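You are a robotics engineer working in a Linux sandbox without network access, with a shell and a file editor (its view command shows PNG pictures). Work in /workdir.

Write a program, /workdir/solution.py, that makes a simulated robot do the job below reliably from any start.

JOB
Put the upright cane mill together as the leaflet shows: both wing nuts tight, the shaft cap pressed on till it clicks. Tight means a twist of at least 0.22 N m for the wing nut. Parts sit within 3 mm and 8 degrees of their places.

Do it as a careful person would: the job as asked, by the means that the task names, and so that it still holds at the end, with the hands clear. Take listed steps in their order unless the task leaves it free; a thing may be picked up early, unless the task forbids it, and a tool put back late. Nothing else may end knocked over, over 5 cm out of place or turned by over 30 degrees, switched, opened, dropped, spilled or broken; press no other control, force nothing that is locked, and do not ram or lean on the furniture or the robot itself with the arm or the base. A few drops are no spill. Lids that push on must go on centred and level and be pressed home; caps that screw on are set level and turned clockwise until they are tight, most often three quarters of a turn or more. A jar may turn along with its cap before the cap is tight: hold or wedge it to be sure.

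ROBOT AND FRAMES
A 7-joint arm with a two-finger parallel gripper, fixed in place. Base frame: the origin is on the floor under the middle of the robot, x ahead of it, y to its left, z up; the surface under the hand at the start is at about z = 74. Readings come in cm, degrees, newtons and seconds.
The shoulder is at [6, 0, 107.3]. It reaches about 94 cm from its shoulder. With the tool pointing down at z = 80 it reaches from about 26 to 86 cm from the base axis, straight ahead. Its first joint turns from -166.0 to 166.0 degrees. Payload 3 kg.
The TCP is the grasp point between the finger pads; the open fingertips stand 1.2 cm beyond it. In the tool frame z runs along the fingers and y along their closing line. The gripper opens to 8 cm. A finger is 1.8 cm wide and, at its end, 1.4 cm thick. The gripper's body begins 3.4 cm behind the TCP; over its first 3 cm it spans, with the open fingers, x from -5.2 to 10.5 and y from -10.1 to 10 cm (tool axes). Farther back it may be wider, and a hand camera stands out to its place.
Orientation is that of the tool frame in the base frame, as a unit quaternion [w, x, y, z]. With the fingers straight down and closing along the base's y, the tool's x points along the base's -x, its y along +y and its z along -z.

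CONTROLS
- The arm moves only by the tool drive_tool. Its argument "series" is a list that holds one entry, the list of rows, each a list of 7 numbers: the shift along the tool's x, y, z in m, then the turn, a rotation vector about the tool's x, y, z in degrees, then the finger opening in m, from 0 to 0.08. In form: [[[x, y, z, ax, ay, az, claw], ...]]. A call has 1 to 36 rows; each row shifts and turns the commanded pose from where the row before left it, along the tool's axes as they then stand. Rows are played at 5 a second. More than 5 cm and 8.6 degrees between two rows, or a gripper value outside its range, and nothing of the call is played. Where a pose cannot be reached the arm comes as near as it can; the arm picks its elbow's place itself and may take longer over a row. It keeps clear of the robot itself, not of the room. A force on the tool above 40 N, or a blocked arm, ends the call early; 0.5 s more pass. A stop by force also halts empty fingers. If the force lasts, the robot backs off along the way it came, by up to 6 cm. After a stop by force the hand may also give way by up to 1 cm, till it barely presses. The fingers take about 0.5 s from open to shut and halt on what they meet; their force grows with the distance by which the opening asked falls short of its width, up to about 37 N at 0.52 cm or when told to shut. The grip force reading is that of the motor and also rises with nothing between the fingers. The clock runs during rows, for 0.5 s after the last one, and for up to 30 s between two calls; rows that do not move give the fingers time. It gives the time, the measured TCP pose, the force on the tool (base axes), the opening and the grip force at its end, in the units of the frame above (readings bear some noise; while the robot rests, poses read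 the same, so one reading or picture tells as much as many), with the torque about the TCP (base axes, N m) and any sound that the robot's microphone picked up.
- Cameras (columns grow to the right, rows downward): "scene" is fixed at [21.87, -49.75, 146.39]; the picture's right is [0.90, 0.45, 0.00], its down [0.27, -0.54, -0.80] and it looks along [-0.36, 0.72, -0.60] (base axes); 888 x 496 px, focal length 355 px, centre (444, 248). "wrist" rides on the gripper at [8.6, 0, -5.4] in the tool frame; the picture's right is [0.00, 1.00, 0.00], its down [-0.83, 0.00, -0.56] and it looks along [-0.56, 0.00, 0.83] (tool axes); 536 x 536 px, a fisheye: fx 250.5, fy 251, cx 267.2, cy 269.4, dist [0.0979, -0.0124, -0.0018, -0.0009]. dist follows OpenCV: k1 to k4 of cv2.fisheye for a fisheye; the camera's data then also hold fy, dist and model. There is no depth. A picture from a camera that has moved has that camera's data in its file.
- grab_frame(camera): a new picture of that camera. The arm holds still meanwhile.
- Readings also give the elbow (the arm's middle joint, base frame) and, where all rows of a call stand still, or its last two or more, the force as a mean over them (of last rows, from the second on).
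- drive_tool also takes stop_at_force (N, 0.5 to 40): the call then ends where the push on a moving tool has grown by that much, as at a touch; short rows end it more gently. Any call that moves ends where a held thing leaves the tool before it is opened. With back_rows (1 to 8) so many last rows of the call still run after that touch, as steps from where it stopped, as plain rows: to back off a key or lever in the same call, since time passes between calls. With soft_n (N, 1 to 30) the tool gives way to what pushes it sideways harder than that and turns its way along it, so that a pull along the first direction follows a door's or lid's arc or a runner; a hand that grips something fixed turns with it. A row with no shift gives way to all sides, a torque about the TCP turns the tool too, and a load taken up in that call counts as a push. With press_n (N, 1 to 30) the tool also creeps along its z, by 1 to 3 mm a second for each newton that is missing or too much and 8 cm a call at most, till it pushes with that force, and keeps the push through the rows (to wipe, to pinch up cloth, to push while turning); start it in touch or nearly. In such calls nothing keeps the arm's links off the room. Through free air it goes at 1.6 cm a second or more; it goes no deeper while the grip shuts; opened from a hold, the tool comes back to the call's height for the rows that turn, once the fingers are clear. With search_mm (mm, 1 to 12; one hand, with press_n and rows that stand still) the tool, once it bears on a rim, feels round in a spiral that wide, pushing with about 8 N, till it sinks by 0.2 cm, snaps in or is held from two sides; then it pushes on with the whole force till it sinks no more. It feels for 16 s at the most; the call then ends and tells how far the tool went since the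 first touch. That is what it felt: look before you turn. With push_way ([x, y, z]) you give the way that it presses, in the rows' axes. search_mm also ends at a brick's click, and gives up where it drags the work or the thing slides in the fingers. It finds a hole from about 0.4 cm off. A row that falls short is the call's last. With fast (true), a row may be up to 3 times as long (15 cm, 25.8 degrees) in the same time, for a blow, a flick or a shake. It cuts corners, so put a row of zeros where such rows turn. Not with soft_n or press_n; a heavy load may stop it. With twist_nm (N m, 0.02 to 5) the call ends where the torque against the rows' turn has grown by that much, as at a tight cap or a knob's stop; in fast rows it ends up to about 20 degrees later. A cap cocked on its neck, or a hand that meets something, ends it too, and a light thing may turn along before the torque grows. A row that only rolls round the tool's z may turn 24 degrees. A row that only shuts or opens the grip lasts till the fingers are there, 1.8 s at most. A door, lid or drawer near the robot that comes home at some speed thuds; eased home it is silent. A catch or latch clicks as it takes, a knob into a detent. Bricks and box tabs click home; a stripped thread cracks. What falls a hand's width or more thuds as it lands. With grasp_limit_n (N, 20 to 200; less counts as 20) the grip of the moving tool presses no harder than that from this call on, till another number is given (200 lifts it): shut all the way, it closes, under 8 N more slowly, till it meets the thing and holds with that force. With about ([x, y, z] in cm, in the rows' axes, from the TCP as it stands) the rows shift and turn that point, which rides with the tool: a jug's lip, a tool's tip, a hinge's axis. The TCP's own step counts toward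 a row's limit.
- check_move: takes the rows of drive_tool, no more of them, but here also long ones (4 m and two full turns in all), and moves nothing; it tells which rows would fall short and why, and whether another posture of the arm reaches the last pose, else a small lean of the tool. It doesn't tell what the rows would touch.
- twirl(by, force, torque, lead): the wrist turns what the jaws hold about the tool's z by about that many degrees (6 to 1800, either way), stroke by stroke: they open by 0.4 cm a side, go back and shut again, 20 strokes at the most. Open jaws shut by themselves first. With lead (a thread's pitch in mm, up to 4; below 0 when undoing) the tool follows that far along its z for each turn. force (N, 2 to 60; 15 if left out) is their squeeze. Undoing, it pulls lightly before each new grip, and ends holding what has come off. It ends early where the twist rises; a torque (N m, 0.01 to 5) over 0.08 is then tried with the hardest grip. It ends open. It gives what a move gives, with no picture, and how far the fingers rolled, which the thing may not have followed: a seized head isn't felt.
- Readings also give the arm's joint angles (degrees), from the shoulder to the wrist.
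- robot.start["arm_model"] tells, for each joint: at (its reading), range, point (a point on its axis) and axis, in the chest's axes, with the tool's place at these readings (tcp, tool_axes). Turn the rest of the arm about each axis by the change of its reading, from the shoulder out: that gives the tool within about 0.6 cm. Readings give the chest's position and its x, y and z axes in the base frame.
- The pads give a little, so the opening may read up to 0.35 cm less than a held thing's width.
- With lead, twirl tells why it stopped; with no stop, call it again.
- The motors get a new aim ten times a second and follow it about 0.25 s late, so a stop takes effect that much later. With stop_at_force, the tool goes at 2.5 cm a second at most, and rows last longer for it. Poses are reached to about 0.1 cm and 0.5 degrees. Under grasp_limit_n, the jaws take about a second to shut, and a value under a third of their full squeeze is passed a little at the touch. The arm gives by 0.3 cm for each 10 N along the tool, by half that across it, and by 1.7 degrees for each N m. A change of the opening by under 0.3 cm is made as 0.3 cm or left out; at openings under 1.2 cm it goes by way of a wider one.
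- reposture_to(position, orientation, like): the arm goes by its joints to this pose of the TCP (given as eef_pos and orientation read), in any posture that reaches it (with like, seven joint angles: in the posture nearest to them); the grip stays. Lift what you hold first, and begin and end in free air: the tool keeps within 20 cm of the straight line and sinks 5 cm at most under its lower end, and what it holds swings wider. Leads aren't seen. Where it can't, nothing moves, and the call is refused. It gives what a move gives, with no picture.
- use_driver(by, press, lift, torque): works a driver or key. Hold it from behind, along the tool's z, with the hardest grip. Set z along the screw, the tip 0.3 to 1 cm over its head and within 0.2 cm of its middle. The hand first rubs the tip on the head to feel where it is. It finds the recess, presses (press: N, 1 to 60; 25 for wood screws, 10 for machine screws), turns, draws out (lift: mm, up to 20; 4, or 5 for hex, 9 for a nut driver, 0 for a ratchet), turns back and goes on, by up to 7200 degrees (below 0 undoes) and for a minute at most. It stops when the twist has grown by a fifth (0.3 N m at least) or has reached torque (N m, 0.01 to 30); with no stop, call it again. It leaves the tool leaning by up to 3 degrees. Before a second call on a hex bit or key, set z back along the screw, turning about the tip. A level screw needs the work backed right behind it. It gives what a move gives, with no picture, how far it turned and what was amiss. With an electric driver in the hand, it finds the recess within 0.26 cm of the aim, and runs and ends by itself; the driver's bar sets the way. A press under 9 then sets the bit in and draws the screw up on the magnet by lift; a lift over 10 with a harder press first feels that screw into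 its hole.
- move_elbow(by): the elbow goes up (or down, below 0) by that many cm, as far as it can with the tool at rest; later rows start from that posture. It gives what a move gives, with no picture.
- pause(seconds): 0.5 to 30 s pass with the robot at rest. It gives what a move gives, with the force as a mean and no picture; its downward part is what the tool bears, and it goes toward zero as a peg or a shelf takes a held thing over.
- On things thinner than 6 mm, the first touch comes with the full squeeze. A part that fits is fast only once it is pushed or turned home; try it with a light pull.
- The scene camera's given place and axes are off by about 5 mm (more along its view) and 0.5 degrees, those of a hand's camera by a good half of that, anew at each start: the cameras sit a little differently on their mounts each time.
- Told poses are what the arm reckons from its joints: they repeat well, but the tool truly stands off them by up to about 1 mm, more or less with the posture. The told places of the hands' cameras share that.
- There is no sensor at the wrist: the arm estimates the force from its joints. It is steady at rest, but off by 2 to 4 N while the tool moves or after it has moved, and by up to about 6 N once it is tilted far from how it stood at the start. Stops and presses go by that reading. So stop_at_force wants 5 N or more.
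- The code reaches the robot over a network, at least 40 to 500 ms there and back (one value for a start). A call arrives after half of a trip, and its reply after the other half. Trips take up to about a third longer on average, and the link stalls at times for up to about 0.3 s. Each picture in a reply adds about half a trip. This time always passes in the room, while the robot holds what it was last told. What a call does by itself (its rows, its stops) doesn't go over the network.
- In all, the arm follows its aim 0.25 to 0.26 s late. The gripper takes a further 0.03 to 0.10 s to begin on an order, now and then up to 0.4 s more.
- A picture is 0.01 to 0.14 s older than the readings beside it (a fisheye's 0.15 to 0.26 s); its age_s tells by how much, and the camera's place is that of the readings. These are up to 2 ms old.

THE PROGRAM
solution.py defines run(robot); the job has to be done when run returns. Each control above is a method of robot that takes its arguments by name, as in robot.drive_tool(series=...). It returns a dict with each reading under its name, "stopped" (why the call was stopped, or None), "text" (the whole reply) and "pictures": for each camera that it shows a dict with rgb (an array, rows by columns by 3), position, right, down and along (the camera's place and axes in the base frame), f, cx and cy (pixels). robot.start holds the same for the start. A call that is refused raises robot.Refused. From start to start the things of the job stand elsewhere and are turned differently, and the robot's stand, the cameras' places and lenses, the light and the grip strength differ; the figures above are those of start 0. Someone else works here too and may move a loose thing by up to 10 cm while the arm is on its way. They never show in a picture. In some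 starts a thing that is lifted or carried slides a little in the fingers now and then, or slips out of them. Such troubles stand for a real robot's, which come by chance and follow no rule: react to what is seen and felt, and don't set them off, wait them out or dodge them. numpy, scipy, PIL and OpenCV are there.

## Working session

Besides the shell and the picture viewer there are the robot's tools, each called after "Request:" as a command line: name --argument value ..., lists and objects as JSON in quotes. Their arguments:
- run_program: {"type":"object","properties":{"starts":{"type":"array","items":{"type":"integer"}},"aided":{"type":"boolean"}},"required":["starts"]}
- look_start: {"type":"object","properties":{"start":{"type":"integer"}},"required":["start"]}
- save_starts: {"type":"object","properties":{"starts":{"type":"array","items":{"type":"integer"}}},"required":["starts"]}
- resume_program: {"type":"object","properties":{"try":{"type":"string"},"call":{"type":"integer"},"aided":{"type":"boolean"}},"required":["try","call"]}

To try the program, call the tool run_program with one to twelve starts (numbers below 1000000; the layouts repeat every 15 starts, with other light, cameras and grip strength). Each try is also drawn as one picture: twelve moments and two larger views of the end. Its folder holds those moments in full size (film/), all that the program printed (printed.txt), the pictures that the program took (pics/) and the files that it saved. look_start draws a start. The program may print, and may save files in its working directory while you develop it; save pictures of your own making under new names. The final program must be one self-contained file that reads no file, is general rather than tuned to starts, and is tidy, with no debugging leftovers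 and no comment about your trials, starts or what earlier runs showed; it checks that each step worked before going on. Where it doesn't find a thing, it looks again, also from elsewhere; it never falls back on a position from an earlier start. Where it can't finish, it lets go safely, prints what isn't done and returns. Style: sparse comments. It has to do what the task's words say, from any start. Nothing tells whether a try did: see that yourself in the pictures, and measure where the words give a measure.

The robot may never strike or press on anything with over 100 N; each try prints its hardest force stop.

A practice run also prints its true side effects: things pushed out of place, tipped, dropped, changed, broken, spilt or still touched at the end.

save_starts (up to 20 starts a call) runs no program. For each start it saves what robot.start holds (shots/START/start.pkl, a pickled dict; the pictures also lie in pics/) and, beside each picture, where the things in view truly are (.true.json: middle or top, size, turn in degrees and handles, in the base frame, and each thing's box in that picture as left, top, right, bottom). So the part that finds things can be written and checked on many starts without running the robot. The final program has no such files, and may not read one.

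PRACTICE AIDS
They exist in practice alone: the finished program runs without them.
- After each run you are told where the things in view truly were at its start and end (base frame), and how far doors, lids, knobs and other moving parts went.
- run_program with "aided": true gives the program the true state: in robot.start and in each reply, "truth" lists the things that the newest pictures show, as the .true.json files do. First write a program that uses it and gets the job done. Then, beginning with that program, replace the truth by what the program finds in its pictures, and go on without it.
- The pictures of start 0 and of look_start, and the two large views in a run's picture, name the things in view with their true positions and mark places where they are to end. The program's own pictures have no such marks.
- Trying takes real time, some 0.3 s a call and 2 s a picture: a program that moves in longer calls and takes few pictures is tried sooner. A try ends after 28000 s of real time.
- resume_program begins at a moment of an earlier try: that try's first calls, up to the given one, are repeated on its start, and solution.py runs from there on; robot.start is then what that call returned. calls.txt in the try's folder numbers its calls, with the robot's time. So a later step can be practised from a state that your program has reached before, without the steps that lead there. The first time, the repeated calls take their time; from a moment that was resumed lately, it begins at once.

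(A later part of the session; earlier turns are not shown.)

```bash
cd /workdir && cat src/a_geom.py src/b_shapes.py src/e_arm.py
```

```text
"""Assembles the upright cane mill. Lengths are in cm, angles in degrees, poses are 4x4 matrices."""
import collections
import copy
import functools
import itertools

import cv2
import numpy as np
from scipy import ndimage
from scipy.spatial import ConvexHull, cKDTree
from scipy.spatial.transform import Rotation

EX, EY, UP = np.eye(3)
TOOL_DOWN = np.diag([-1.0, 1.0, -1.0, 1.0])


# ---------------------------------------------------------------- geometry

def unit(v):
    v = np.asarray(v, float)
    return v / (np.linalg.norm(v, axis=-1, keepdims=True) + 1e-12)


def shift(*xyz):
    T = np.eye(4)
    T[:3, 3] = xyz[0] if len(xyz) == 1 else xyz
    return T


def spin(rotvec, pivot=(0, 0, 0)):
    T = np.eye(4)
    T[:3, :3] = Rotation.from_rotvec(rotvec, degrees=True).as_matrix()
    T[:3, 3] = pivot - T[:3, :3] @ pivot
    return T


def rx(angle):
    return spin(EX * angle)


def ry(angle):
    return spin(EY * angle)


def rz(angle):
    return spin(UP * angle)


def inv(T):
    out = np.eye(4)
    out[:3, :3] = T[:3, :3].T
    out[:3, 3] = -T[:3, :3].T @ T[:3, 3]
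    return out


def apply(T, points):
    return np.asarray(points, float) @ T[:3, :3].T + T[:3, 3]


def rotvec(T):
    return Rotation.from_matrix(T[:3, :3]).as_rotvec(degrees=True)


def heading(v):
    return float(np.degrees(np.arctan2(v[1], v[0])))


def toward(angle):
    return np.array([np.cos(np.radians(angle)), np.sin(np.radians(angle)), 0.0])


def yaw_of(T):
    return heading(T[:3, 0])


def tilt_of(T):
    return float(np.degrees(np.arccos(np.clip(T[2, 2], -1, 1))))


def wrap(angle, period=360.0):
    return (angle + period / 2) % period - period / 2


def gap(A, B):
    return float(np.linalg.norm(A[:3, 3] - B[:3, 3]))


def flat_gap(A, B):
    return float(np.linalg.norm(A[:2, 3] - B[:2, 3]))


def between(A, B, t):
    T = A @ spin(rotvec(inv(A) @ B) * t)
    T[:3, 3] = A[:3, 3] * (1 - t) + B[:3, 3] * t
    return T


def raised(T, height):
    return shift(0, 0, height) @ T


def ring(radius, count, z=0.0, phase=0.0):
    a = np.radians(phase) + np.arange(count) * 2 * np.pi / count
    return np.stack([radius * np.cos(a), radius * np.sin(a), np.full(count, z)], 1)


def cuboid(xs, ys, zs):
    return np.array(list(itertools.product(xs, ys, zs)), float)


class Solid:
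    """A convex body."""

    def __init__(self, points):
        hull = ConvexHull(points)
        planes = np.unique(np.round(hull.equations, 4), axis=0)
        self.normals, self.offsets = planes[:, :3], planes[:, 3]
        self.corners, self.faces = hull.points[hull.vertices], hull.points[hull.simplices]
        self.centre = (self.corners.min(0) + self.corners.max(0)) / 2
        self.radius = np.linalg.norm(self.corners - self.centre, axis=1).max()

    def distance(self, points):
        return (points @ self.normals.T + self.offsets).max(-1)

    def hides(self, points, eye):
        rays = eye - points
        t = np.clip(((self.centre - points) * rays).sum(1) / (rays * rays).sum(1), 0, 1)
        hidden = np.linalg.norm(points + t[:, None] * rays - self.centre, axis=1) < self.radius
        if hidden.any():
            depth = points[hidden] @ self.normals.T + self.offsets + 0.03
            rate = rays[hidden] @ self.normals.T + 1e-12
            t = -depth / rate
            enter = np.where(rate < 0, t, 0).max(1).clip(0)
            hidden[hidden] = np.where(rate > 0, t, 1).min(1) > enter
        return hidden


class Shape:
    """A union of convex bodies with the edges that a camera sees on it."""

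    def __init__(self, spacing=0.15, grain=0.35):
        self.spacing, self.grain = spacing, grain
        self.solids, self.cones = [], []
        self.edges = np.zeros((0, 4, 3))
        self.tags = np.zeros(0, object)

    def _add(self, points, tangents, one, other, tag):
        new = np.stack(np.broadcast_arrays(points, tangents, one, other), 1)
        self.edges = np.concatenate([self.edges, new])
        self.tags = np.concatenate([self.tags, [tag] * len(new)])

    def body(self, points):
        self.solids.append(Solid(points))

    def line(self, a, b, one, other=None, tag=''):
        a, b = np.asarray(a, float), np.asarray(b, float)
        n = max(1, round(np.linalg.norm(b - a) / self.spacing))
        t = (np.arange(n)[:, None] + 0.5) / n
        self._add(a + t * (b - a), unit(b - a), one, one if other is None else other, tag)

    def circle(self, radius, z, one=(0, 1), other=(0, 1), at=(0, 0), tag=''):
        """one and other are the (radial, axial) normals of the faces that meet there."""
        out = ring(1.0, max(12, round(2 * np.pi * radius / self.spacing)))
        self._add(out * radius + [*at, z], np.cross(UP, out),
                  out * one[0] + UP * one[1], out * other[0] + UP * other[1], tag)

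    def round(self, r0, z0, z1, r1=None, at=(0, 0), rims=(True, True), tag=''):
        r1 = r0 if r1 is None else r1
        self.body(np.vstack([ring(r0, 20, z0), ring(r1, 20, z1)]) + [*at, 0])
        self.cones.append((np.array([*at, 0.0]), r0, z0, r1, z1, tag))
        side = unit([z1 - z0, r0 - r1])
        if rims[0]:
            self.circle(r0, z0, side, (0, -1), at, tag + ' foot')
        if rims[1]:
            self.circle(r1, z1, side, (0, 1), at, tag + ' top')

    def outline(self, corners, z, up=1, walls=True, T=np.eye(4), tag=''):
        """The edges of a flat face; its corners go counter-clockwise."""
        pts = apply(T, [[x, y, z] for x, y in np.asarray(corners)[:, :2]])
        face = T[:3, 2] * up
        for a, b in zip(pts, np.roll(pts, -1, 0)):
            self.line(a, b, face, unit(np.cross(b - a, T[:3, 2])) if walls else face, tag)

    def prism(self, corners, z0, z1, T=np.eye(4), solid=True, uprights=True, tag=''):
        flat = np.array([[x, y, 0] for x, y in np.asarray(corners)[:, :2]], float)
        if solid:
            self.body(apply(T, np.vstack([flat + UP * z0, flat + UP * z1])))
        self.outline(corners, z0, -1, T=T, tag=tag + ' foot')
        self.outline(corners, z1, 1, T=T, tag=tag + ' top')
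        if uprights:
            walls = unit(np.cross(np.roll(flat, -1, 0) - flat, UP)) @ T[:3, :3].T
            for p, one, other in zip(flat, walls, np.roll(walls, 1, 0)):
                self.line(apply(T, p + UP * z0), apply(T, p + UP * z1), one, other, tag + ' side')

    def hides(self, points, eye):
        hidden = np.zeros(len(points), bool)
        for solid in self.solids:
            hidden |= solid.hides(points, eye)
        return hidden

    def distance(self, points):
        return np.min([solid.distance(points) for solid in self.solids], 0)

    def points(self):
        """Points all over the surface."""
        points = []
        for face in (face for solid in self.solids for face in solid.faces):
            n = int(np.linalg.norm(face - np.roll(face, 1, 0), axis=1).max() / 0.3) + 1
            i, j = np.nonzero(np.add.outer(np.arange(n + 1), np.arange(n + 1)) <= n)
            points.append(np.stack([i, j, n - i - j], 1) / n @ face)
        points = np.vstack(points)
        points = points[self.distance(points) > -0.05]
        return points[np.unique(np.round(points / self.grain), axis=0, return_index=True)[1]]

    def contour(self, eye):
        """Points, tangents and tags of the edges and silhouettes seen from eye."""
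        rays = unit(eye - self.edges[:, 0])
        facing = np.maximum((rays * self.edges[:, 2]).sum(1), (rays * self.edges[:, 3]).sum(1)) > 0.05
        points, tangents, tags = [self.edges[facing, 0]], [self.edges[facing, 1]], [self.tags[facing]]
        for at, r0, z0, r1, z1, tag in self.cones:
            e = eye - at
            cosine = (r0 + (r1 - r0) * (e[2] - z0) / (z1 - z0)) / (np.hypot(e[0], e[1]) + 1e-9)
            if abs(cosine) < 0.95:
                n = max(1, round((z1 - z0) / self.spacing))
                t = (np.arange(n)[:, None] + 0.5) / n
                for sign in (-1, 1):
                    out = toward(heading(e) + sign * np.degrees(np.arccos(cosine)))
                    a, b = at + out * r0 + UP * z0, at + out * r1 + UP * z1
                    points.append(a + t * (b - a))
                    tangents.append(np.tile(unit(b - a), (n, 1)))
                    tags.append(np.array([tag + ' wall'] * n, object))
        points, tangents, tags = np.vstack(points), np.vstack(tangents), np.concatenate(tags)
        seen = ~self.hides(points, eye)
        return points[seen], tangents[seen], tags[seen]


# ---------------------------------------------------------------- the parts and the hand

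TABLE = 74.0
PITCH = 5.1
POST_X = 11.5
TRAY_Z = 3.6
BOSS_Z = 5.6
POST_Z = 14.8
STUD_Z = 17.8
RACK_Z = 2.6
TEETH = 14


def rounded_box(x, y, radius, steps=5):
    return np.vstack([ring(radius, 4 * steps, phase=90 * k)[:steps + 1, :2] + [sx * (x - radius), sy * (y - radius)]
                      for k, (sx, sy) in enumerate([(1, 1), (-1, 1), (-1, -1), (1, -1)])])


def hexagon(flats):
    return ring(flats / np.sqrt(3), 6, phase=30)


def make_frame():
    """x runs to the right as seen from the spout, which lies on the -y side."""
    s = Shape(0.3, 0.6)
    tray = rounded_box(13.4, 5.0, 2.0)
    for sign in (-1, 1):
        s.body(cuboid((-12, 12), (4.7 * sign, 4.95 * sign), (2, TRAY_Z + 0.75)))
        s.body(cuboid((13.05 * sign, 13.35 * sign), (-3.5, 3.5), (2, TRAY_Z + 0.75)))
        s.body(np.vstack([cuboid((9.8 * sign, 12.6 * sign), (-8.8, 8.8), (0, 0.4)),
                          cuboid((10.2 * sign, 12.2 * sign), (-4.5, 4.5), (2.6,))]))
    s.body(cuboid((-1.4, 1.4), (-9.0, -4.5), (2.2, 4.0)))
    s.body(np.vstack([np.c_[tray, np.full(len(tray), z)] for z in (0.0, TRAY_Z)]))
    s.outline(tray, TRAY_Z + 0.8, tag='tray')
    for x in (-PITCH, 0, PITCH):
        s.round(1.79, TRAY_Z, BOSS_Z, at=(x, 0), rims=(False, True), tag=f'boss{x}')
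        s.circle(1.075, BOSS_Z - 0.03, at=(x, 0), tag=f'bore{x}')
    for x in (-POST_X, POST_X):
        s.round(1.3, TRAY_Z, POST_Z, 1.1, at=(x, 0), rims=(False, True), tag=f'post{x}')
        s.round(0.39, POST_Z, STUD_Z - 0.15, at=(x, 0), rims=(False, False), tag=f'stud{x}')
        s.round(0.39, STUD_Z - 0.15, STUD_Z, 0.3, at=(x, 0), rims=(False, True), tag=f'studtip{x}')
    return s


def make_bush():
    s = Shape()
    s.round(1.0, 0.06, 1.4, rims=(True, False), tag='barrel')
    s.round(1.48, 1.4, 2.18, tag='flange')
    s.circle(0.78, 2.2, tag='bore')
    return s


def make_gear():
    s = Shape()
    tooth = np.array([[2.1, -0.27], [2.5, -0.23], [2.85, -0.07], [2.85, 0.07], [2.5, 0.23], [2.1, 0.27]])
    teeth = [apply(rz(k * 360 / TEETH), np.c_[tooth, np.zeros(6)]) for k in range(TEETH)]
    s.prism(np.vstack(teeth), 0, 1.2, solid=False, uprights=False, tag='teeth')
    s.body(np.vstack([ring(2.12, 20), ring(2.12, 20, 1.2)]))
    for t in teeth:
        s.body(np.vstack([t, t + UP * 1.2]))
    s.round(1.35, 1.2, 2.2, rims=(False, True), tag='hub')
    s.outline(hexagon(1.7), 2.2, walls=False, tag='hex')
    return s


def make_roller(long):
    s = Shape(0.2)
    s.round(0.69, 0.1, 2.0, rims=(False, False), tag='stub')
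    s.round(2.43, 2.05, 7.83, tag='drum')
    s.prism(hexagon(1.55), 7.85, 9.8, tag='hex')
    if long:
        s.round(0.69, 9.8, 12.4, rims=(False, True), tag='journal')
        s.prism(hexagon(1.1), 12.5, 15.5, tag='drive')
        s.round(0.4, 15.5, 17.05, rims=(False, False), tag='tip')
        s.round(0.4, 17.05, 17.2, 0.27, rims=(False, True), tag='tipend')
    else:
        s.round(0.69, 9.8, 12.9, rims=(False, False), tag='journal')
        s.round(0.69, 12.9, 13.1, 0.53, rims=(False, True), tag='tipend')
    return s


def make_plate():
    s = Shape(0.3)
    s.prism(rounded_box(13.5, 2.32, 2.1), 0, 1.4, uprights=False, tag='plate')
    for z, up in ((0, -1), (1.4, 1)):
        for x, radius in ((-POST_X, 0.47), (-PITCH, 1.09), (0, 1.09), (PITCH, 1.09), (POST_X, 0.47)):
            s.circle(radius, z, (0, up), (0, up), (x, 0), f'hole{x}')
    return s


def make_nut():
    s = Shape(0.12)
    s.round(0.95, 0, 1.3, 0.73, tag='body')
    s.circle(0.48, 0, (0, -1), (0, -1), tag='bore')
    wing = np.array([[0.85, 0.3], [1.33, 0.38], [2.18, 1.5], [2.15, 2.05], [1.85, 2.38], [1.3, 2.3], [0.68, 1.25]])
    for turn in (0, 180):
        s.prism(wing, -0.17, 0.17, rz(turn) @ rx(90), uprights=False, tag='wing')
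    return s


def make_cap():
    s = Shape()
    s.round(1.1, 0.03, 1.2, rims=(True, False), tag='side')
    s.round(1.1, 1.2, 1.45, 1.16, rims=(False, False), tag='bead')
    s.round(1.16, 1.45, 1.92, 0.92, rims=(False, True), tag='crown')
    return s


def make_crank():
    """The hub's foot is the origin; the arm runs along x."""
    s = Shape(0.25)
    s.round(1.28, 0, 3.35, tag='hub')
    s.outline(hexagon(1.12), 3.38, walls=False, tag='hex')
    s.prism([(0.5, -0.87), (15.4, -0.87), (15.4, 0.87), (0.5, 0.87)], 2.45, 3.35, uprights=False, tag='arm')
    s.round(1.2, 4.6, 8.6, at=(14.75, 0), rims=(False, False), tag='handle')
    s.body(np.vstack([ring(0.8, 12, 3.35), ring(1.15, 12, 4.6), ring(1.15, 12, 8.6), ring(0.9, 12, 9.6)]) + [14.75, 0, 0])
    return s


def make_rack():
    s = Shape(0.5, 0.8)
    s.prism([(-12, -10), (12, -10), (12, 10), (-12, 10)], 0, RACK_Z, uprights=False, tag='board')
    s.body(cuboid((3.2, 5.4), (-8.4, -3.0), (RACK_Z, 5.0)))
    for x in (-8, 0, 8):
        s.circle(0.8, RACK_Z, at=(x, 5), tag='hole')
    return s


def make_leaflet():
    s = Shape(0.8, 1.0)
    card = [(-21, 0), (21, 0), (21, 30), (-21, 30)]
    s.outline(card, 0, walls=False, T=rx(62), tag='card')
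    s.body(np.vstack([apply(rx(62), np.c_[card, np.zeros(4)]), cuboid((-21, 21), (15,), (0,))]))
    return s


def make_finger():
    """The finger on the +y side, its pad's face at y = 0."""
    s = Shape()
    s.body(cuboid((-0.92, 0.92), (0, 1.5), (-0.62, 1.22)))
    s.body(np.vstack([cuboid((-0.92, 0.92), (0.75, 1.6), (-0.55,)), cuboid((-1.08, 1.08), (1.6, 2.7), (-2.5,))]))
    s.body(cuboid((-1.08, 1.08), (0.9, 2.7), (-4.0, -2.5)))
    return s


def make_pad_marks():
    """The edges of the two pads with the fingers wide open."""
    s = Shape(0.06)
    for flip in (1, -1):
        for a, b, face in (((0.87, 0.15, 0.9), (0.87, 0.75, 0.9), EX), ((0.87, 0.93, -0.4), (0.87, 0.93, 0.75), EX),
                           ((0.87, 1.45, -0.4), (0.87, 1.45, 0.75), EX), ((-0.83, 0.15, -0.58), (-0.83, 0.65, -0.58), EX),
                           ((-0.65, 0.8, -0.58), (0.65, 0.8, -0.58), -UP)):
            s.line(*(np.array([a, b]) + 4 * EY) * [1, flip, 1], face)
    return s


def make_palm():
    s = Shape()
    s.body(np.vstack([cuboid((-1.6, 1.6), (-9.6, 9.6), (-3.6,)), cuboid((-2.2, 2.2), (-10.3, 10.3), (-4.8,)),
                      cuboid((-2.7, 2.7), (-10.3, 10.3), (-11.0,))]))
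    return s


def make_hand():
    """All that is fixed to the tool, apart from the fingers."""
    s = make_palm()
    s.body(cuboid((-5.25, -2.5), (-1.7, 1.7), (-8.6, -4.7)))
    s.body(apply(shift(9.2, 0, -6.9) @ ry(-34), cuboid((-1.35, 1.35), (-1.35, 1.35), (-1.3, 1.3))))
    s.body(np.vstack([cuboid((2.5,), (-0.6, 0.6), (-10.5, -9.0)), cuboid((8.5,), (-0.6, 0.6), (-8.2, -6.6))]))
    s.body(cuboid((-4.2, 4.2), (-10.3, 10.8), (-16.5, -11.5)))
    s.body(np.vstack([ring(5.0, 8, -11.0), ring(5.5, 8, -27.0)]))
    return s


HAND = make_hand()
FRAME, FINGER, PAD_MARKS, PALM = make_frame(), make_finger(), make_pad_marks(), make_palm()
SHAPES = {'bush': make_bush(), 'gear': make_gear(), 'short': make_roller(False), 'long': make_roller(True),
          'plate': make_plate(), 'nut': make_nut(), 'cap': make_cap(), 'crank': make_crank(),
          'frame': FRAME, 'rack': make_rack(), 'leaflet': make_leaflet()}


def finger_poses(tool, opening):
    return [tool @ rz(turn) @ shift(0, opening / 2, 0) for turn in (0, 180)]


# ---------------------------------------------------------------- the arm

class Trouble(Exception):
    """A step did not go as planned."""


class Lost(Trouble):
    """The part has left the fingers."""


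class Kinematics:
    """Works on whole batches of joint angles or poses."""

    def __init__(self, start):
        model, chest = start['arm_model'], np.array(start['chest position'])
        self.home, self.limits = np.array(model['at']), np.array(model['range'])
        self.points, self.axes = np.array(model['point']) + chest, unit(model['axis'])
        self.tool = shift(model['tcp'] + chest)
        self.tool[:3, :3] = Rotation.from_matrix(np.transpose(model['tool_axes'])).as_matrix()
        self.shoulder = self.points[0]

    def forward(self, joints):
        """Tool poses, and the points and axes of the joints."""
        T = np.tile(np.eye(4), (len(joints), 1, 1))
        points, axes = [], []
        for point, axis, angles in zip(self.points, self.axes, (joints - self.home).T):
            points.append(T[:, :3, :3] @ point + T[:, :3, 3])
            axes.append(T[:, :3, :3] @ axis)
            step = np.tile(np.eye(4), (len(joints), 1, 1))
            step[:, :3, :3] = Rotation.from_rotvec(angles[:, None] * axis, degrees=True).as_matrix()
            step[:, :3, 3] = point - step[:, :3, :3] @ point
            T = T @ step
        return T @ self.tool, np.stack(points, 1), np.stack(axes, 1)

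    def inverse(self, poses, seed=None):
        """Joint angles for the poses, and how awkward each is (inf: out of reach)."""
        poses = np.asarray(poses)
        if seed is None:
            away = poses[:, :2, 3] - self.shoulder[:2]
            azimuth = np.degrees(np.arctan2(away[:, 1], away[:, 0]))
            upright = poses[:, :3, 1] - poses[:, 2:3, 1] * (poses[:, :3, 2] - UP) / (poses[:, 2:3, 2] - 1.0001)
            yaw = np.degrees(np.arctan2(-upright[:, 0], upright[:, 1]))
            joints = np.tile([0.0, 30, 0, 95, 0, 55, 0], (len(poses), 1))
            joints[:, 0], joints[:, 6] = azimuth, wrap(azimuth - yaw + 45) - 45
        else:
            joints = np.array(np.broadcast_to(seed, (len(poses), 7)), float)
        low, high = self.limits.T + [[4], [-4]]
        low[3] = 30
        for k in range(45):
            T, points, axes = self.forward(joints)
            turn = Rotation.from_matrix(poses[:, :3, :3] @ T[:, :3, :3].transpose(0, 2, 1)).as_rotvec()
            error = np.hstack([poses[:, :3, 3] - T[:, :3, 3], 25 * turn])
            J = np.concatenate([np.cross(axes, T[:, None, :3, 3] - points), 25 * axes], 2).transpose(0, 2, 1)
            ease = np.zeros_like(joints)
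            if k < 35:
                ease[:, 2] = -0.1 * joints[:, 2]
                ease += 0.3 * (np.clip(joints, low + 15, high - 15) - joints)
            ease = np.radians(ease)
            rest = error - (J @ ease[..., None])[..., 0]
            gram = J @ J.transpose(0, 2, 1) + 4 * np.eye(6)
            step = np.degrees(ease + (J.transpose(0, 2, 1) @ np.linalg.solve(gram, rest[..., None]))[..., 0])
            step /= np.maximum(1, np.abs(step).max(1, keepdims=True) / 12)
            joints = np.clip(joints + step, low, high)
        room = np.minimum(joints - low, high - joints)
        strain = (np.clip(1 - room / 20, 0, 1) ** 2).sum(1) * 2 + np.clip(1 - joints[:, 5] / 20, 0, 2)
        strain += 0.3 * (joints[:, 2] / 45) ** 2
        return joints, np.where(np.linalg.norm(error, axis=1) < 0.15, strain, np.inf)

    def solve(self, poses):
        """Like inverse, but tries other wrist postures where the first one is awkward."""
        joints, strain = self.inverse(poses)
        for twist in (-80, 80, -145, 145):
            again = np.flatnonzero((strain > 1) & (poses[:, 2, 2] > -0.8))
            if len(again):
                seed = np.tile([0.0, 30, 0, 110, twist, 65, 0], (len(again), 1))
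                wrist = poses[again, :2, 3] - 20 * poses[again, :2, 2] - self.shoulder[:2]
                seed[:, 0] = np.degrees(np.arctan2(wrist[:, 1], wrist[:, 0]))
                roll = (np.linalg.inv(self.forward(seed)[0]) @ poses[again])
                seed[:, 6] = wrap(np.degrees(np.arctan2(roll[:, 1, 0] - roll[:, 0, 1], roll[:, 0, 0] + roll[:, 1, 1])) + 45) - 45
                other, cost = self.inverse(poses[again], seed)
                better = cost < strain[again]
                joints[again[better]], strain[again[better]] = other[better], cost[better]
        return joints, strain

    def links(self, joints):
        """Centres of balls that hold the wrist and the forearm."""
        points = self.forward(joints[None])[1][0]
        return np.array([points[4] + t * (points[3] - points[4]) for t in (0, 0.2, 0.4, 0.6)])


def eased(count):
    t = np.arange(1, count + 1) / count
    return t if count < 3 else 0.5 * t + 0.25 * (1 - np.cos(np.pi * t))


class Arm:
    def __init__(self, robot, start):
        self.robot, self.kin = robot, Kinematics(start)
        self.read(start)
        self.claw = self.opening
        self.mounts = [inv(self.tool) @ camera_pose(start['pictures']['wrist'])]
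        self.told_mount = self.mount = self.mounts[0]

    def read(self, reply):
        w, x, y, z = reply['orientation']
        self.tool = shift(reply['eef_pos'])
        self.tool[:3, :3] = Rotation.from_quat([x, y, z, w]).as_matrix()
        self.joints, self.opening = np.array(reply['joint angles']), reply['grip_width']
        self.force, self.torque = np.array(reply['contact_force']), np.array(reply['torque'])
        self.stopped, self.text = reply['stopped'], reply['text']

    def look(self):
        picture = self.robot.grab_frame(camera='wrist')['pictures']['wrist']
        self.mounts.append(inv(self.tool) @ camera_pose(picture))
        return View(picture, self, self.opening)

    def average_mount(self):
        """Takes the noise of the pose readings out of the camera's told place on the tool."""
        mean = shift(np.mean([T[:3, 3] for T in self.mounts], 0))
        mean[:3, :3] = Rotation.from_matrix([T[:3, :3] for T in self.mounts]).mean().as_matrix()
        self.told_mount = self.mount = mean

    def play(self, poses, claw=None, **options):
        """Drives through the poses and tells whether it got to the end."""
        self.claw = float(np.clip(self.claw if claw is None else claw, 0, 8))
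        rows = []
        for A, B in zip([self.tool, *poses], poses):
            step = inv(A) @ B
            rows.append([*map(float, np.round([*step[:3, 3] / 100, *rotvec(step)], 7)), self.claw / 100])
        for i in range(0, len(rows), 36):
            self.read(self.robot.drive_tool(series=[rows[i:i + 36]], **options))
            if self.stopped:
                return False
        return True

    @staticmethod
    def segment(A, B, stride=4.0, swing=8.0):
        rows = max(gap(A, B) / stride, np.linalg.norm(rotvec(inv(A) @ B)) / swing)
        return [between(A, B, t) for t in eased(int(rows * 1.35) + 1)]

    def line(self, T, stride=4.0, swing=8.0, rest=0, **options):
        return self.play(self.segment(self.tool, T, stride, swing) + [T] * rest, **options)

    def follow(self, path, stride=3.6, swing=7.0, rest=1, **options):
        """Drives along the poses at an even pace, gently at both ends."""
        steps = [max(gap(A, B) / stride, np.linalg.norm(rotvec(inv(A) @ B)) / swing, 1e-3)
                 for A, B in zip(path, path[1:])]
        marks = np.concatenate([[0], np.cumsum(steps)])
        count = int(marks[-1]) + 3
        pace = np.minimum(1, (np.minimum(np.arange(count), np.arange(count)[::-1]) + 1) / 3)
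        poses = []
        for at in np.cumsum(pace) / pace.sum() * marks[-1]:
            k = min(np.searchsorted(marks, at, 'right') - 1, len(steps) - 1)
            poses.append(between(path[k], path[k + 1], (at - marks[k]) / steps[k]))
        return self.play(poses + [path[-1]] * rest, **options)

    def settle(self, T, within=0.035, tries=4):
        """Small corrections against the friction of the joints."""
        for k in range(tries):
            turn = np.linalg.norm(rotvec(inv(self.tool) @ T))
            if flat_gap(self.tool, T) < within and gap(self.tool, T) < 3 * within and turn < 0.8:
                break
            goal = between(self.tool, T, 1.0 if k == 0 or gap(self.tool, T) > 0.3 else 0.7)
            if turn < 0.5:
                goal[:3, :3] = self.tool[:3, :3]
            if not self.line(goal, 1.5):
                return False
        return gap(self.tool, T) < 0.3

    def grip(self, opening, **options):
        self.play([self.tool], opening, **options)

    def roll(self, angle, **options):
        count = int(abs(angle) / 20) + 1
        return self.play([self.tool @ rz(angle * (k + 1) / count) for k in range(count)], **options)
```

```bash
cd /workdir && cat src/c_vision.py src/d_find.py
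```

```text
# ---------------------------------------------------------------- pictures and model fitting

def camera_pose(picture):
    T = shift(picture['position'])
    axes = np.array([picture['right'], picture['down'], picture['along']], float).T
    T[:3, :3] = Rotation.from_matrix(axes).as_matrix()
    return T


class View:
    """One picture. A wrist picture follows rig.mount, the calibrated place of the camera on the tool."""

    def __init__(self, picture, rig=None, opening=8.0):
        self.picture, self.rgb = picture, np.ascontiguousarray(picture['rgb'])
        self.focal = np.array([picture['f'], picture.get('fy', picture['f'])])
        self.centre = np.array([picture['cx'], picture['cy']])
        self.dist = picture['dist'] if picture.get('model') == 'fisheye' else None
        self.told, self.rig, self.opening = camera_pose(picture), rig, opening
        lab = cv2.cvtColor(self.rgb.astype(np.float32) / 255, cv2.COLOR_RGB2Lab)
        lab[..., 0] = 20 * np.sqrt(lab[..., 0] + 4)
        self.lab = cv2.GaussianBlur(lab, (0, 0), 0.6)
        self.grains = {}

    @property
    def tool(self):
        return self.told @ inv(self.rig.told_mount)

    @property
    def pose(self):
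        return self.told if self.rig is None else self.tool @ self.rig.mount

    @property
    def eye(self):
        return self.pose[:3, 3]

    def _stretch(self, angle):
        return np.polyval([*self.dist[::-1], 1], angle * angle)

    def project(self, points):
        c = apply(inv(self.pose), points)
        if self.dist is None:
            return self.centre + self.focal * c[..., :2] / np.maximum(c[..., 2:], 1e-3)
        r = np.sqrt(c[..., :1] ** 2 + c[..., 1:2] ** 2) + 1e-9
        angle = np.minimum(np.arctan2(r, c[..., 2:]), 1.5)
        return self.centre + self.focal * c[..., :2] * (angle * self._stretch(angle) / r)

    def rays(self, pixels):
        xy = (np.asarray(pixels, float) - self.centre) / self.focal
        r = np.linalg.norm(xy, axis=-1, keepdims=True) + 1e-9
        angle = np.arctan(r)
        if self.dist is not None:
            for _ in range(8):
                angle = r / self._stretch(angle)
        return np.concatenate([xy / r * np.sin(angle), np.cos(angle)], -1) @ self.pose[:3, :3].T

    def on_level(self, pixels, z):
        rays = self.rays(pixels)
        return self.eye + rays * (z - self.eye[2]) / np.minimum(rays[..., 2:], -1e-3)

    def inside(self, pixels, margin=4):
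        height, width = self.rgb.shape[:2]
        ok = ((pixels >= margin) & (pixels < np.array([width, height]) - 1 - margin)).all(-1)
        if self.dist is not None:
            ok &= np.linalg.norm((pixels - self.centre) / self.focal, axis=-1) < 1.17
        return ok

    def hand(self):
        if self.rig is None:
            return []
        return [(PALM, self.tool)] + [(FINGER, T) for T in finger_poses(self.tool, self.opening)]

    def sees(self, points, blockers=(), past_hand=False):
        seen = self.inside(self.project(points))
        for shape, T in [*([] if past_hand else self.hand()), *blockers]:
            back = inv(T)
            seen[seen] = ~shape.hides(apply(back, points[seen]), apply(back, self.eye))
        return seen

    def grain(self, blur):
        """The way that the colour changes, as a vector at twice its angle; its length is under 1."""
        if blur not in self.grains:
            dy, dx = np.gradient(self.lab, axis=(0, 1))
            parts = np.dstack([(dx * dx - dy * dy).sum(2), 2 * (dx * dy).sum(2), (dx * dx + dy * dy).sum(2)])
            self.grains[blur] = cv2.GaussianBlur(parts[..., :2] / (parts[..., 2:] + 6), (0, 0), blur)
        return self.grains[blur]

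    def sample(self, pixels, image=None):
        flat = pixels.reshape(len(pixels), -1, 2).astype(np.float32)
        out = cv2.remap(self.lab if image is None else image, flat, None, cv2.INTER_LINEAR,
                        borderMode=cv2.BORDER_REPLICATE)
        return out.reshape(pixels.shape[:-1] + out.shape[2:])


def visible_edges(shape, T, view, blockers=(), only=None):
    points, tangents, tags = shape.contour(apply(inv(T), view.eye))
    points, tangents = apply(T, points), tangents @ T[:3, :3].T
    keep = view.sees(points, blockers, shape is PAD_MARKS) & (np.abs((unit(points - view.eye) * tangents).sum(1)) < 0.97)
    if only:
        keep &= np.array([tag.startswith(only) for tag in tags], bool)
    return points[keep], tangents[keep], tags[keep]


def match_edges(view, points, tangents, reach):
    """For each edge point: its miss in pixels, the miss's gradient in space, and a weight."""
    pixels = view.project(points)
    jacobian = np.stack([(view.project(points + 0.01 * e) - pixels) / 0.01 for e in np.eye(3)], -1)
    along = unit((jacobian @ tangents[..., None])[..., 0])
    across = along[:, ::-1] * [1, -1]
    steps = np.arange(-reach - 1, reach + 1.01, 0.5)
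    line = pixels[:, None] + steps[:, None] * across[:, None]
    colour = np.mean([view.sample(line + k * along[:, None]) for k in (-1, 0, 1)], 0)
    slope = np.linalg.norm(colour[:, 2:] - colour[:, :-2], axis=-1)
    inner, steps = slope[:, 1:-1], steps[2:-2]
    peaks = np.where((inner >= slope[:, :-2]) & (inner > slope[:, 2:]), inner, 0)
    best = (np.sqrt(peaks) * np.exp(-(steps / reach) ** 2)).argmax(1)
    rows = np.arange(len(points))
    left, top, right = (slope[rows, best + k] for k in range(3))
    miss = steps[best] + 0.25 * np.clip((left - right) / np.minimum(left - 2 * top + right, -1e-6), -1, 1)
    strength = peaks[rows, best]
    return miss, (across[:, None] @ jacobian)[:, 0], strength ** 2 / (strength ** 2 + 25)


def edge_share(shape, T, views, blockers=(), only=None):
    """The share of the visible edges that the pictures show; near pictures count for more."""
    found, total = 0.0, 1e-9
    for view in views:
        points, tangents, _ = visible_edges(shape, T, view, blockers, only)
        if len(points):
            miss, _, weight = match_edges(view, points, tangents, 2)
            nearness = min(1.5, 25 / np.linalg.norm(view.eye - points.mean(0)))
            found, total = found + nearness * weight @ np.exp(-miss ** 2), total + nearness * len(points)
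    return found / total


FLAT = (1, 1, 0, 0, 0, 1)
SLIDE = (1, 1, 0, 0, 0, 0)
FREE = (1, 1, 1, 1, 1, 1)


def fit(shape, T, views, freedom=FLAT, reaches=(5, 3, 2, 1.5), blockers=(), only=None, axes=None, pivot=(0, 0, 0)):
    """Moves a pose onto the edges in the pictures and tells what share of them it explains.

    freedom scales the expected shifts (0.5 cm) and turns (10 degrees) along the given axes.
    """
    axes = np.eye(3) if axes is None else axes[:3, :3]
    scale = np.array(freedom) * np.repeat([0.5, np.radians(10)], 3)
    total, share = np.zeros(6), 0.0
    for reach in reaches:
        terms = []
        for view in views:
            points, tangents, _ = visible_edges(shape, T, view, blockers, only)
            if len(points):
                terms.append((points, *match_edges(view, points, tangents, reach)))
        if sum(len(term[0]) for term in terms) < 10:
            return T, 0.0
        points, miss, gradient, weight = (np.concatenate(column) for column in zip(*terms))
        centre = apply(T, pivot)
        A = np.hstack([gradient @ axes, np.cross(points - centre, gradient) @ axes]) * scale
        step = np.zeros(6)
        for _ in range(6):
            w = weight / (1 + ((miss - A @ step) / (0.3 * reach)) ** 2)
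            step = np.linalg.solve((A.T * w) @ A + 4 * np.eye(6), (A.T * w) @ miss - 4 * total)
        total += step
        share = float(np.mean(weight * np.exp(-(miss - A @ step) ** 2)))
        step *= scale
        T = shift(axes @ step[:3]) @ spin(axes @ np.degrees(step[3:]), centre) @ T
    return T, share


def align(shape, T, views, spread, blockers=(), axes=None, pivot=(0, 0, 0), only=None):
    """Searches round a pose for the one whose edges run most like those in the pictures.

    spread holds the shifts (cm) and turns (degrees) to try along the given axes.
    """
    axes, random, count = np.eye(3) if axes is None else axes[:3, :3], np.random.default_rng(0), 300
    centre, tries, score = apply(T, pivot), np.zeros((count, 6)), np.zeros(count)
    poses, spread = np.tile(T, (count, 1, 1)), np.array(spread, float)
    for blur, shrink in ((4, 1), (4, 0.6), (3, 0.4), (2, 0.3), (2, 0.2), (1, 0.12), (1, 0.06)):
        best, order = poses[score.argmax()], np.argsort(-score)
        tries = np.repeat(tries[order[:count // 15]], 15, 0)
        tries += random.normal(0, shrink, (count, 6)) * spread * (np.arange(count) % 15 > 0)[:, None]
        poses = np.tile(np.eye(4), (count, 1, 1))
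        poses[:, :3, :3] = Rotation.from_rotvec(tries[:, 3:] @ axes.T, degrees=True).as_matrix()
        poses[:, :3, 3] = centre + tries[:, :3] @ axes.T - poses[:, :3, :3] @ centre
        poses, score, total = poses @ T, np.zeros(count), 1e-9
        for view in views:
            points, tangents, _ = visible_edges(shape, best, view, blockers, only)
            if len(points):
                stride = len(points) // 150 + 1
                ends = apply(inv(best), np.vstack([points[::stride], (points + 0.02 * tangents)[::stride]]))
                a, b = np.split(view.project(np.einsum('nij,pj->npi', poses[:, :3, :3], ends) + poses[:, None, :3, 3]), 2, 1)
                x, y = np.moveaxis(unit(b - a), -1, 0)
                grain = view.sample(a, view.grain(blur))
                score += stride * (grain[..., 0] * (y * y - x * x) - 2 * grain[..., 1] * x * y).sum(1)
                total += len(points)
        score = score / total - 0.004 * ((tries / np.maximum(spread, 1e-9)) ** 2).sum(1)
    return poses[score.argmax()]


def find_pads(rig, views):
    """Shifts the camera's mount so that the finger pads lie where the mean of the pictures shows them."""
    mean = View({**views[0].picture, 'rgb': np.mean([view.rgb for view in views], 0).astype(np.uint8)}, rig)
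    tries = [fit(PAD_MARKS, mean.tool @ shift(offset), [mean], (1, 1, 1, 0, 0, 0), (3, 2, 1.5))
             for offset in cuboid(*[(-0.5, -0.25, 0, 0.25, 0.5)] * 3)]
    pads = max(tries, key=lambda found: found[1] - 0.1 * gap(found[0], mean.tool))[0]
    rig.mount = inv(pads) @ mean.tool @ rig.mount


def calibrate(rig, views, things, fingers=True, reaches=(8, 6, 4, 3, 2, 2, 1.5, 1.5)):
    """Fits the wrist camera's mount together with the poses of [shape, pose] things that stand level."""
    size = 6 + 4 * len(things)
    prior = np.diag([1 / 0.3 ** 2] * 3 + [1 / np.radians(0.4) ** 2] * 3 + [1, 1, 1e5, 10] * len(things))
    total = np.zeros(size)
    for reach in reaches:
        blocks = []
        for view in views:
            tool = view.tool
            targets = [(k, shape, T) for k, (shape, T) in enumerate(things)]
            targets += [(None, PAD_MARKS, tool)] * (fingers and view.opening > 7.9)
            for k, shape, T in targets:
                others = [thing for i, thing in enumerate(things) if i != k]
                points, tangents, _ = visible_edges(shape, T, view, others)
                if not len(points):
                    continue
                miss, gradient, weight = match_edges(view, points, tangents, reach)
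                A = np.zeros((len(points), size))
                A[:, :3] = -gradient @ tool[:3, :3]
                A[:, 3:6] = -np.cross(points - view.eye, gradient) @ tool[:3, :3]
                if k is not None:
                    A[:, 6 + 4 * k:9 + 4 * k] = gradient
                    A[:, 9 + 4 * k] = np.cross(points - T[:3, 3], gradient)[:, 2]
                blocks.append((A, miss, weight))
        A, miss, weight = (np.concatenate(column) for column in zip(*blocks))
        step = np.zeros(size)
        for _ in range(6):
            w = weight / (1 + ((miss - A @ step) / (0.3 * reach)) ** 2)
            step = np.linalg.solve((A.T * w) @ A + prior, (A.T * w) @ miss - prior @ total)
        total += step
        rig.mount = shift(step[:3]) @ spin(np.degrees(step[3:6]), rig.mount[:3, 3]) @ rig.mount
        for thing, move in zip(things, step[6:].reshape(-1, 4)):
            thing[1] = shift(move[:3]) @ thing[1] @ rz(np.degrees(move[3]))
    return float(np.mean(weight * np.exp(-(miss - A @ step) ** 2)))



# ---------------------------------------------------------------- finding the things

Look = collections.namedtuple('Look', 'colours core size tilts period')
UPRIGHT, ROLLER_TILTS = ((0,),), ((0,), (90,), *(range(low, low + 20, 4) for low in range(6, 70, 20)))
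LOOKS = {'frame': Look(('green',), (0, 0, 3), 6.0, UPRIGHT, 360),
         'leaflet': Look(('steel', 'green', 'black', 'bronze', 'red'), (0, 9, 5), 7.0, UPRIGHT, 360),
         'rack': Look(('bronze', 'black'), (0, 0, 2.6), 6.0, UPRIGHT, 360),
         'crank': Look(('red', 'bronze'), (6.5, 0, 2.9), 3.5, UPRIGHT, 360),
         'plate': Look(('green',), (0, 0, 0.7), 6.0, UPRIGHT, 180),
         'gear': Look(('black', 'steel'), (0, 0, 1.1), 1.5, ((0,), (180,)), 180),
         'bush': Look(('bronze', 'black', 'red'), (0, 0, 1.4), 0.9, ((0,), (180,), (90,), (70,)), 0),
         'cap': Look(('black', 'steel'), (0, 0, 1.0), 0.7, ((0,), (180,), (90,)), 0),
         'long': Look(('steel', 'black'), (0, 0, 5), 1.6, ROLLER_TILTS, 60),
         'short': Look(('steel', 'black'), (0, 0, 5), 1.6, ROLLER_TILTS, 60),
         'nut': Look(('steel',), (0, 0, 1.2), 0.9, ((117,), (0,)), 180)}
ROLLERS = ('long', 'short')
CELL = 0.4


class Thing:
    def __init__(self, kind, pose, score=0.0):
        self.kind, self.shape, self.pose, self.score = kind, SHAPES[kind], pose, score
        self.seated, self.failures = False, 0

    @property
    def core(self):
        return apply(self.pose, LOOKS[self.kind].core)

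    @property
    def level(self):
        """Whether it rests flat on one of its usual sides."""
        usual = (117, 0) if self.kind == 'nut' else (0,) if self.kind in ROLLERS else (0, 180)
        return any(abs(tilt_of(self.pose) - tilt) < 0.5 for tilt in usual)

    @property
    def sure(self):
        usual = abs(tilt_of(self.pose) - LOOKS[self.kind].tilts[0][0]) < 3
        return usual and self.score > (1.35 if LOOKS[self.kind].colours[0] == 'steel' and self.kind != 'leaflet' else 1.05)


def ramp(x, zero, one):
    return np.clip((x - zero) / (one - zero), 0, 1)


def tones(view):
    """Redness, blueness and brightness on a log scale."""
    red, green, blue = np.log(cv2.GaussianBlur(view.rgb.astype(np.float32), (0, 0), 0.8) + 6).transpose(2, 0, 1)
    return np.dstack([red - green, blue - green, (red + green + blue) / 3])


def table_tone(views):
    """The commonest bright colour under the camera."""
    disc = np.vstack([ring(r, 8 * r) for r in range(2, 30)])
    found = []
    for view in views:
        points = disc + [*view.eye[:2], TABLE]
        found.append(view.sample(view.project(points[view.sees(points)]), tones(view)))
    found = np.vstack(found)
    found = found[found[:, 2] > np.percentile(found[:, 2], 40), :2]
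    counts, reds, blues = np.histogram2d(*found.T, 100, [(-0.5, 0.5), (-0.7, 0.3)])
    i, j = np.unravel_index(ndimage.gaussian_filter(counts, 1.5).argmax(), counts.shape)
    return np.median(found[np.linalg.norm(found - [reds[i], blues[j]], axis=1) < 0.06], 0)


def colour_classes(view, tone):
    red, blue, light = (tones(view) - [*tone, 0]).astype(np.float32).transpose(2, 0, 1)
    plain = light[(np.abs(red) < 0.06) & (np.abs(blue) < 0.06) & (light > 4.2)]
    light = light - (np.median(plain) if len(plain) else 5.0)
    cool = blue - 0.15 * np.maximum(light, -1)
    return {'green': ramp(red, -0.15, -0.3) * ramp(blue, 0.2, 0.1),
            'bronze': ramp(blue - 0.1 * light, -0.1, -0.25) * ramp(red, -0.05, 0.05),
            'red': ramp(red + 0.5 * blue, 0.4, 0.65),
            'black': ramp(light, -0.7, -1.1) * ramp(blue, -0.1, 0.03) * ramp(np.abs(red), 0.35, 0.2),
            'steel': ramp(cool, 0.03, 0.09) * ramp(np.abs(red + 0.03), 0.25, 0.15) * ramp(light, -1.6, -1.1),
            'table': ramp(np.abs(cool), 0.09, 0.05) * ramp(np.abs(red), 0.13, 0.08) * ramp(light, -1, -0.7)}


def silhouette(view, shape, T):
    mask = np.zeros(view.rgb.shape[:2], np.uint8)
    faces = np.vstack([solid.faces for solid in shape.solids])
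    t = np.arange(4)[:, None] / 4
    rims = (faces[:, :, None] * (1 - t) + np.roll(faces, -1, 1)[:, :, None] * t).reshape(len(faces), -1, 3)
    for rim in np.round(view.project(apply(T, rims))).astype(np.int32):
        cv2.fillPoly(mask, [rim], 1)
    return mask


def grown(mask, pixels):
    kernel = cv2.getStructuringElement(cv2.MORPH_ELLIPSE, (2 * abs(pixels) + 1,) * 2)
    return (cv2.dilate if pixels > 0 else cv2.erode)(mask.astype(np.uint8), kernel) > 0


@functools.lru_cache(None)
def resting(kind, tilt):
    """The pose on the floor z = 0 with the thing's core over the origin."""
    T = rx(tilt) @ shift(-np.array(LOOKS[kind].core))
    return raised(T, -apply(T, Solids(SHAPES[kind]).corners)[:, 2].min())


@functools.lru_cache(None)
def probes(kind):
    """Points of a thing that show its colour, and points beside it that do not."""
    shape, inside, beside = SHAPES[kind], SHAPES[kind].points, np.zeros((0, 3))
    if kind == 'leaflet':
        card = np.array([(x, y, 0) for x in range(-24, 25, 4) for y in (-2, 1, 4, 8, 14)])
        points, on = np.maximum(apply(rx(62), card), [-99, -99, 0]), (np.abs(card[:, 0]) < 21) & (card[:, 1] > 0)
        return points[on], points[~on]
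    if kind in ('frame', 'rack', 'plate'):
        level = np.mgrid[-15:15.1:1.5, -12:12.1:1.5, 0:1].reshape(3, -1).T + UP * 0.8 * LOOKS[kind].core[2]
        distance = shape.distance(level)
        return level[(distance < 0) & (shape.distance(level * [1.3, 1.3, 1]) > -0.1)], level[(distance > 0.6) & (distance < 2.6)]
    if kind in ('long', 'short'):
        axis = np.arange(0.5, 17, 0.6)[:, None] * UP
        drum = np.vstack([ring(2.0, 8, z) for z in (2.4, 5, 7.5)])
        return np.vstack([drum, axis[shape.distance(axis) < 0]]), axis[shape.distance(axis) > 0.5]
    if kind == 'crank':
        inside = inside[(inside[:, 2] < 3.4) & (inside[:, 0] < 13)]
    inside = inside[np.random.default_rng(0).permutation(len(inside))[:60]]
    return inside + 0.12 * unit(LOOKS[kind].core - inside), beside


def best_views(views, point, blockers=(), count=4):
    """The nearest pictures that show a point."""
    ranked = sorted(views, key=lambda view: np.linalg.norm(view.eye - point)
                    + 100 * (not view.sees(point[None])[0]) + 15 * (not view.sees(point[None], blockers)[0]))
    return ranked[:count]


def longness(T, views, blockers):
    """Over 0 where a roller's shaft goes on past the tip of a short one."""
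    return (edge_share(SHAPES['long'], T, views, blockers, ('tip wall', 'tipend', 'drive side'))
            - edge_share(SHAPES['short'], T, views, blockers, ('tipend',)))


def refit(thing, views, blockers, doubt=0.25):
    """Fits a thing anew to close pictures, its turn too; doubt is how far off it may be. Gives the edges' share."""
    kind, shape, T, core = thing.kind, thing.shape, thing.pose, LOOKS[thing.kind].core
    turning = 0 if thing.level and not LOOKS[kind].period else 12 if LOOKS[kind].size < 2 else 1.5
    lean = 0 if thing.level else 1
    T = align(shape, T, views, (doubt, doubt, 0.1 * lean, 10 * doubt * lean, 10 * doubt * lean, turning), blockers, pivot=core)
    freedom = (1, 1, 0.2 * lean, 0.3 * lean, 0.3 * lean, turning / 12)
    T, share = fit(shape, T, views, freedom, (3, 2, 1.5), blockers, pivot=core)
    if kind == 'gear' or kind in ROLLERS:
        turns = np.arange(7) * 360 / TEETH if kind == 'gear' else np.arange(-30, 30, 5)
        T = T @ rz(max(turns, key=lambda turn: edge_share(shape, T @ rz(turn), views, blockers, ('hex', 'drive'))))
    thing.pose = T
    return share


class Scan:
    """What a set of pictures says about the colours in space, given the things already known."""

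    def __init__(self, views, tone, cells, allowed):
        """cells is a grid of points on the table; things are looked for over the allowed ones."""
        self.views, self.cells, self.allowed = views, cells, allowed
        self.classes = [colour_classes(view, tone) for view in views]
        self.trust = []
        for view in views:
            pixels = np.mgrid[1.5:view.rgb.shape[0]:4, 1.5:view.rgb.shape[1]:4][::-1].transpose(1, 2, 0)
            seen = view.sees((view.eye + 60 * view.rays(pixels)).reshape(-1, 3)).reshape(pixels.shape[:2])
            nearness = np.clip(38 / np.linalg.norm(view.on_level(pixels, TABLE) - view.eye, axis=-1), 0.6, 1.7) ** 2
            self.trust.append(cv2.resize((grown(seen, -2) * nearness).astype(np.float32), view.rgb.shape[1::-1]))
        self.known, self.masks, self.layers, self.projected = [], [], {}, {}

    def add(self, kind, T):
        self.known.append((SHAPES[kind], T))
        masks = [silhouette(view, SHAPES[kind], T) for view in self.views]
        self.masks.append((LOOKS[kind].colours, [(grown(mask, 3), grown(mask, -2)) for mask in masks]))
        self.layers = {}

    def keep(self, count):
        """Forgets all but the first things."""
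        self.known, self.masks, self.layers = self.known[:count], self.masks[:count], {}

    def layer(self, k, colour):
        """The colour and its weight in one picture; known things explain their own colours and blurred outlines."""
        shown = self.classes[k][colour]
        weight, faint = self.trust[k].copy(), self.trust[k] * np.maximum(shown, 0.1)
        for colours, masks in self.masks:
            outer, inner = masks[k]
            np.minimum(weight, faint, out=weight, where=outer)
            if colour in colours or colour == 'steel':
                weight[outer if colour in colours else outer & ~inner] = 0
        return np.dstack([shown * weight, weight]).astype(np.float32)

    def evidence(self, colour, pixels):
        """From 1 where all pictures show the colour to 0 where none does; pixels is keyed by picture."""
        if colour not in self.layers:
            self.layers[colour] = {view: self.layer(k, colour) for k, view in enumerate(self.views)}
        total = sum(view.sample(at, self.layers[colour][view]) for view, at in pixels.items())
        return (total[..., 0] + 0.09) / (total[..., 1] + 0.3)

    def level(self, colour, height):
        if height not in self.projected:
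            self.projected[height] = {view: view.project(self.cells + UP * height).astype(np.float32) for view in self.views}
        return self.evidence(colour, self.projected[height])

    def table_outline(self):
        top = ndimage.binary_opening((self.level('table', 0) > 0.65) & self.allowed, iterations=3)
        labels, _ = ndimage.label(top)
        sizes = np.bincount(labels[top], minlength=2)
        return self.cells[sizes[labels] > 0.15 * sizes.max()]

    def spot(self, kind, floor, allowed):
        """Where most of the thing's colour is left unexplained."""
        look = LOOKS[kind]
        heights = {round(apply(resting(kind, tilt), look.core)[2] / 1.3) * 1.3 for tilts in look.tilts for tilt in tilts}
        seen = allowed * np.max([ndimage.gaussian_filter(
            ramp(self.level(look.colours[0], floor + height), 0.35, 1) * self.allowed,
            look.size / CELL) for height in heights], 0)
        return self.cells.reshape(-1, 3)[seen.argmax()] + UP * floor if seen.max() > 0.02 else None

    def match(self, kind, poses, views):
        inside, beside = probes(kind)
        points = np.einsum('nij,pj->npi', poses[:, :3, :3], np.vstack([inside, beside])) + poses[:, None, :3, 3]
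        if LOOKS[kind].size < 1.55:
            around = ring(np.hypot(*inside[:, :2].T).max() + 1.2, 16)
            points = np.hstack([points, (poses @ [*LOOKS[kind].core, 1])[:, None, :3] + around])
        seen = self.evidence(LOOKS[kind].colours[0], {view: view.project(points) for view in views})
        return (seen[:, :len(inside)].sum(1) - seen[:, len(inside):].sum(1)) / len(inside)

    def guess(self, kind, spot, tilts, yaws, views):
        """The pose near a spot that covers most of the thing's colour."""
        look, random, count = LOOKS[kind], np.random.default_rng(0), 240
        rests = np.array([resting(kind, tilt) for tilt in tilts])
        spread = np.array([0.6 * look.size, 0.6 * look.size, 25, len(rests) / 3])
        tries = np.c_[random.normal(0, spread[0], (count, 2)), random.uniform(*yaws, count), random.uniform(0, len(rests), count)]
        for shrink in (0.6, 0.35, 0.2, 0.1, 0):
            poses = np.tile(np.eye(4), (count, 1, 1))
            poses[:, :3, :3] = Rotation.from_rotvec(tries[:, 2:3] * UP, degrees=True).as_matrix()
            poses[:, :3, 3] = spot + np.c_[tries[:, :2], np.zeros(count)]
            poses = poses @ rests[np.clip(tries[:, 3].astype(int), 0, len(rests) - 1)]
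            order = np.argsort(-self.match(kind, poses, views))
            tries = np.repeat(tries[order[:count // 20]], 20, 0) + random.normal(0, 1, (count, 4)) * spread * shrink
        return poses[order[0]]

    def explain(self, kind, spot):
        """The best way for this kind of thing to lie at the spot."""
        look, best = LOOKS[kind], None
        views = best_views(self.views, spot + UP * 2, self.known, 5 if look.size < 3 else 7)
        for tilts in look.tilts:
            for yaws in ((0, 90), (90, 180), (180, 270), (270, 360)) if look.size > 3 else ((0, 360),):
                T = self.guess(kind, spot, tilts, yaws, views)
                lean = 0.3 * (len(tilts) > 1)
                T, share = fit(SHAPES[kind], T, views, (1, 1, lean, lean, lean, 0.5),
                               (5, 3, 2) if look.size < 3 else (8, 5, 3, 2), self.known, pivot=look.core)
                score = self.match(kind, T[None], views)[0] + share + 0.08 * (tilts == look.tilts[0])
                if kind in ROLLERS:
                    score += longness(T, views, self.known) * (0.4 if kind == 'long' else -0.4)
                if best is None or score > best.score:
                    best = Thing(kind, T, score)
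            if best.score > 1.45:
                break
        return best

    def search(self, kinds, floor=0.0):
        """The likeliest things of one kind, or rollers of both; some may be missing."""
        count, allowed, found = len(self.known), self.allowed.copy(), []
        for _ in range(len(kinds) + 3):
            spot = self.spot(kinds[0], floor, allowed)
            if spot is None or sum(max(thing.score for thing in ways.values()) > 1.35 for ways in found) == len(kinds):
                break
            ways = {kind: self.explain(kind, spot) for kind in set(kinds)}
            best = max(ways.values(), key=lambda thing: thing.score)
            allowed &= np.linalg.norm((self.cells - spot)[..., :2], axis=-1) > min(LOOKS[best.kind].size, 1.5) + 1
            if best.score > 0.8:
                found.append(ways)
                self.add(best.kind, best.pose)
        self.keep(count)
        found = sorted(found, key=lambda ways: -max(thing.score for thing in ways.values()))[:len(kinds)]
        things = max(([ways[kind] for ways, kind in zip(found, order)] for order in set(itertools.permutations(kinds))),
                     key=lambda things: sum(thing.score for thing in things))
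        for thing in things:
            self.add(thing.kind, thing.pose)
        return things
```

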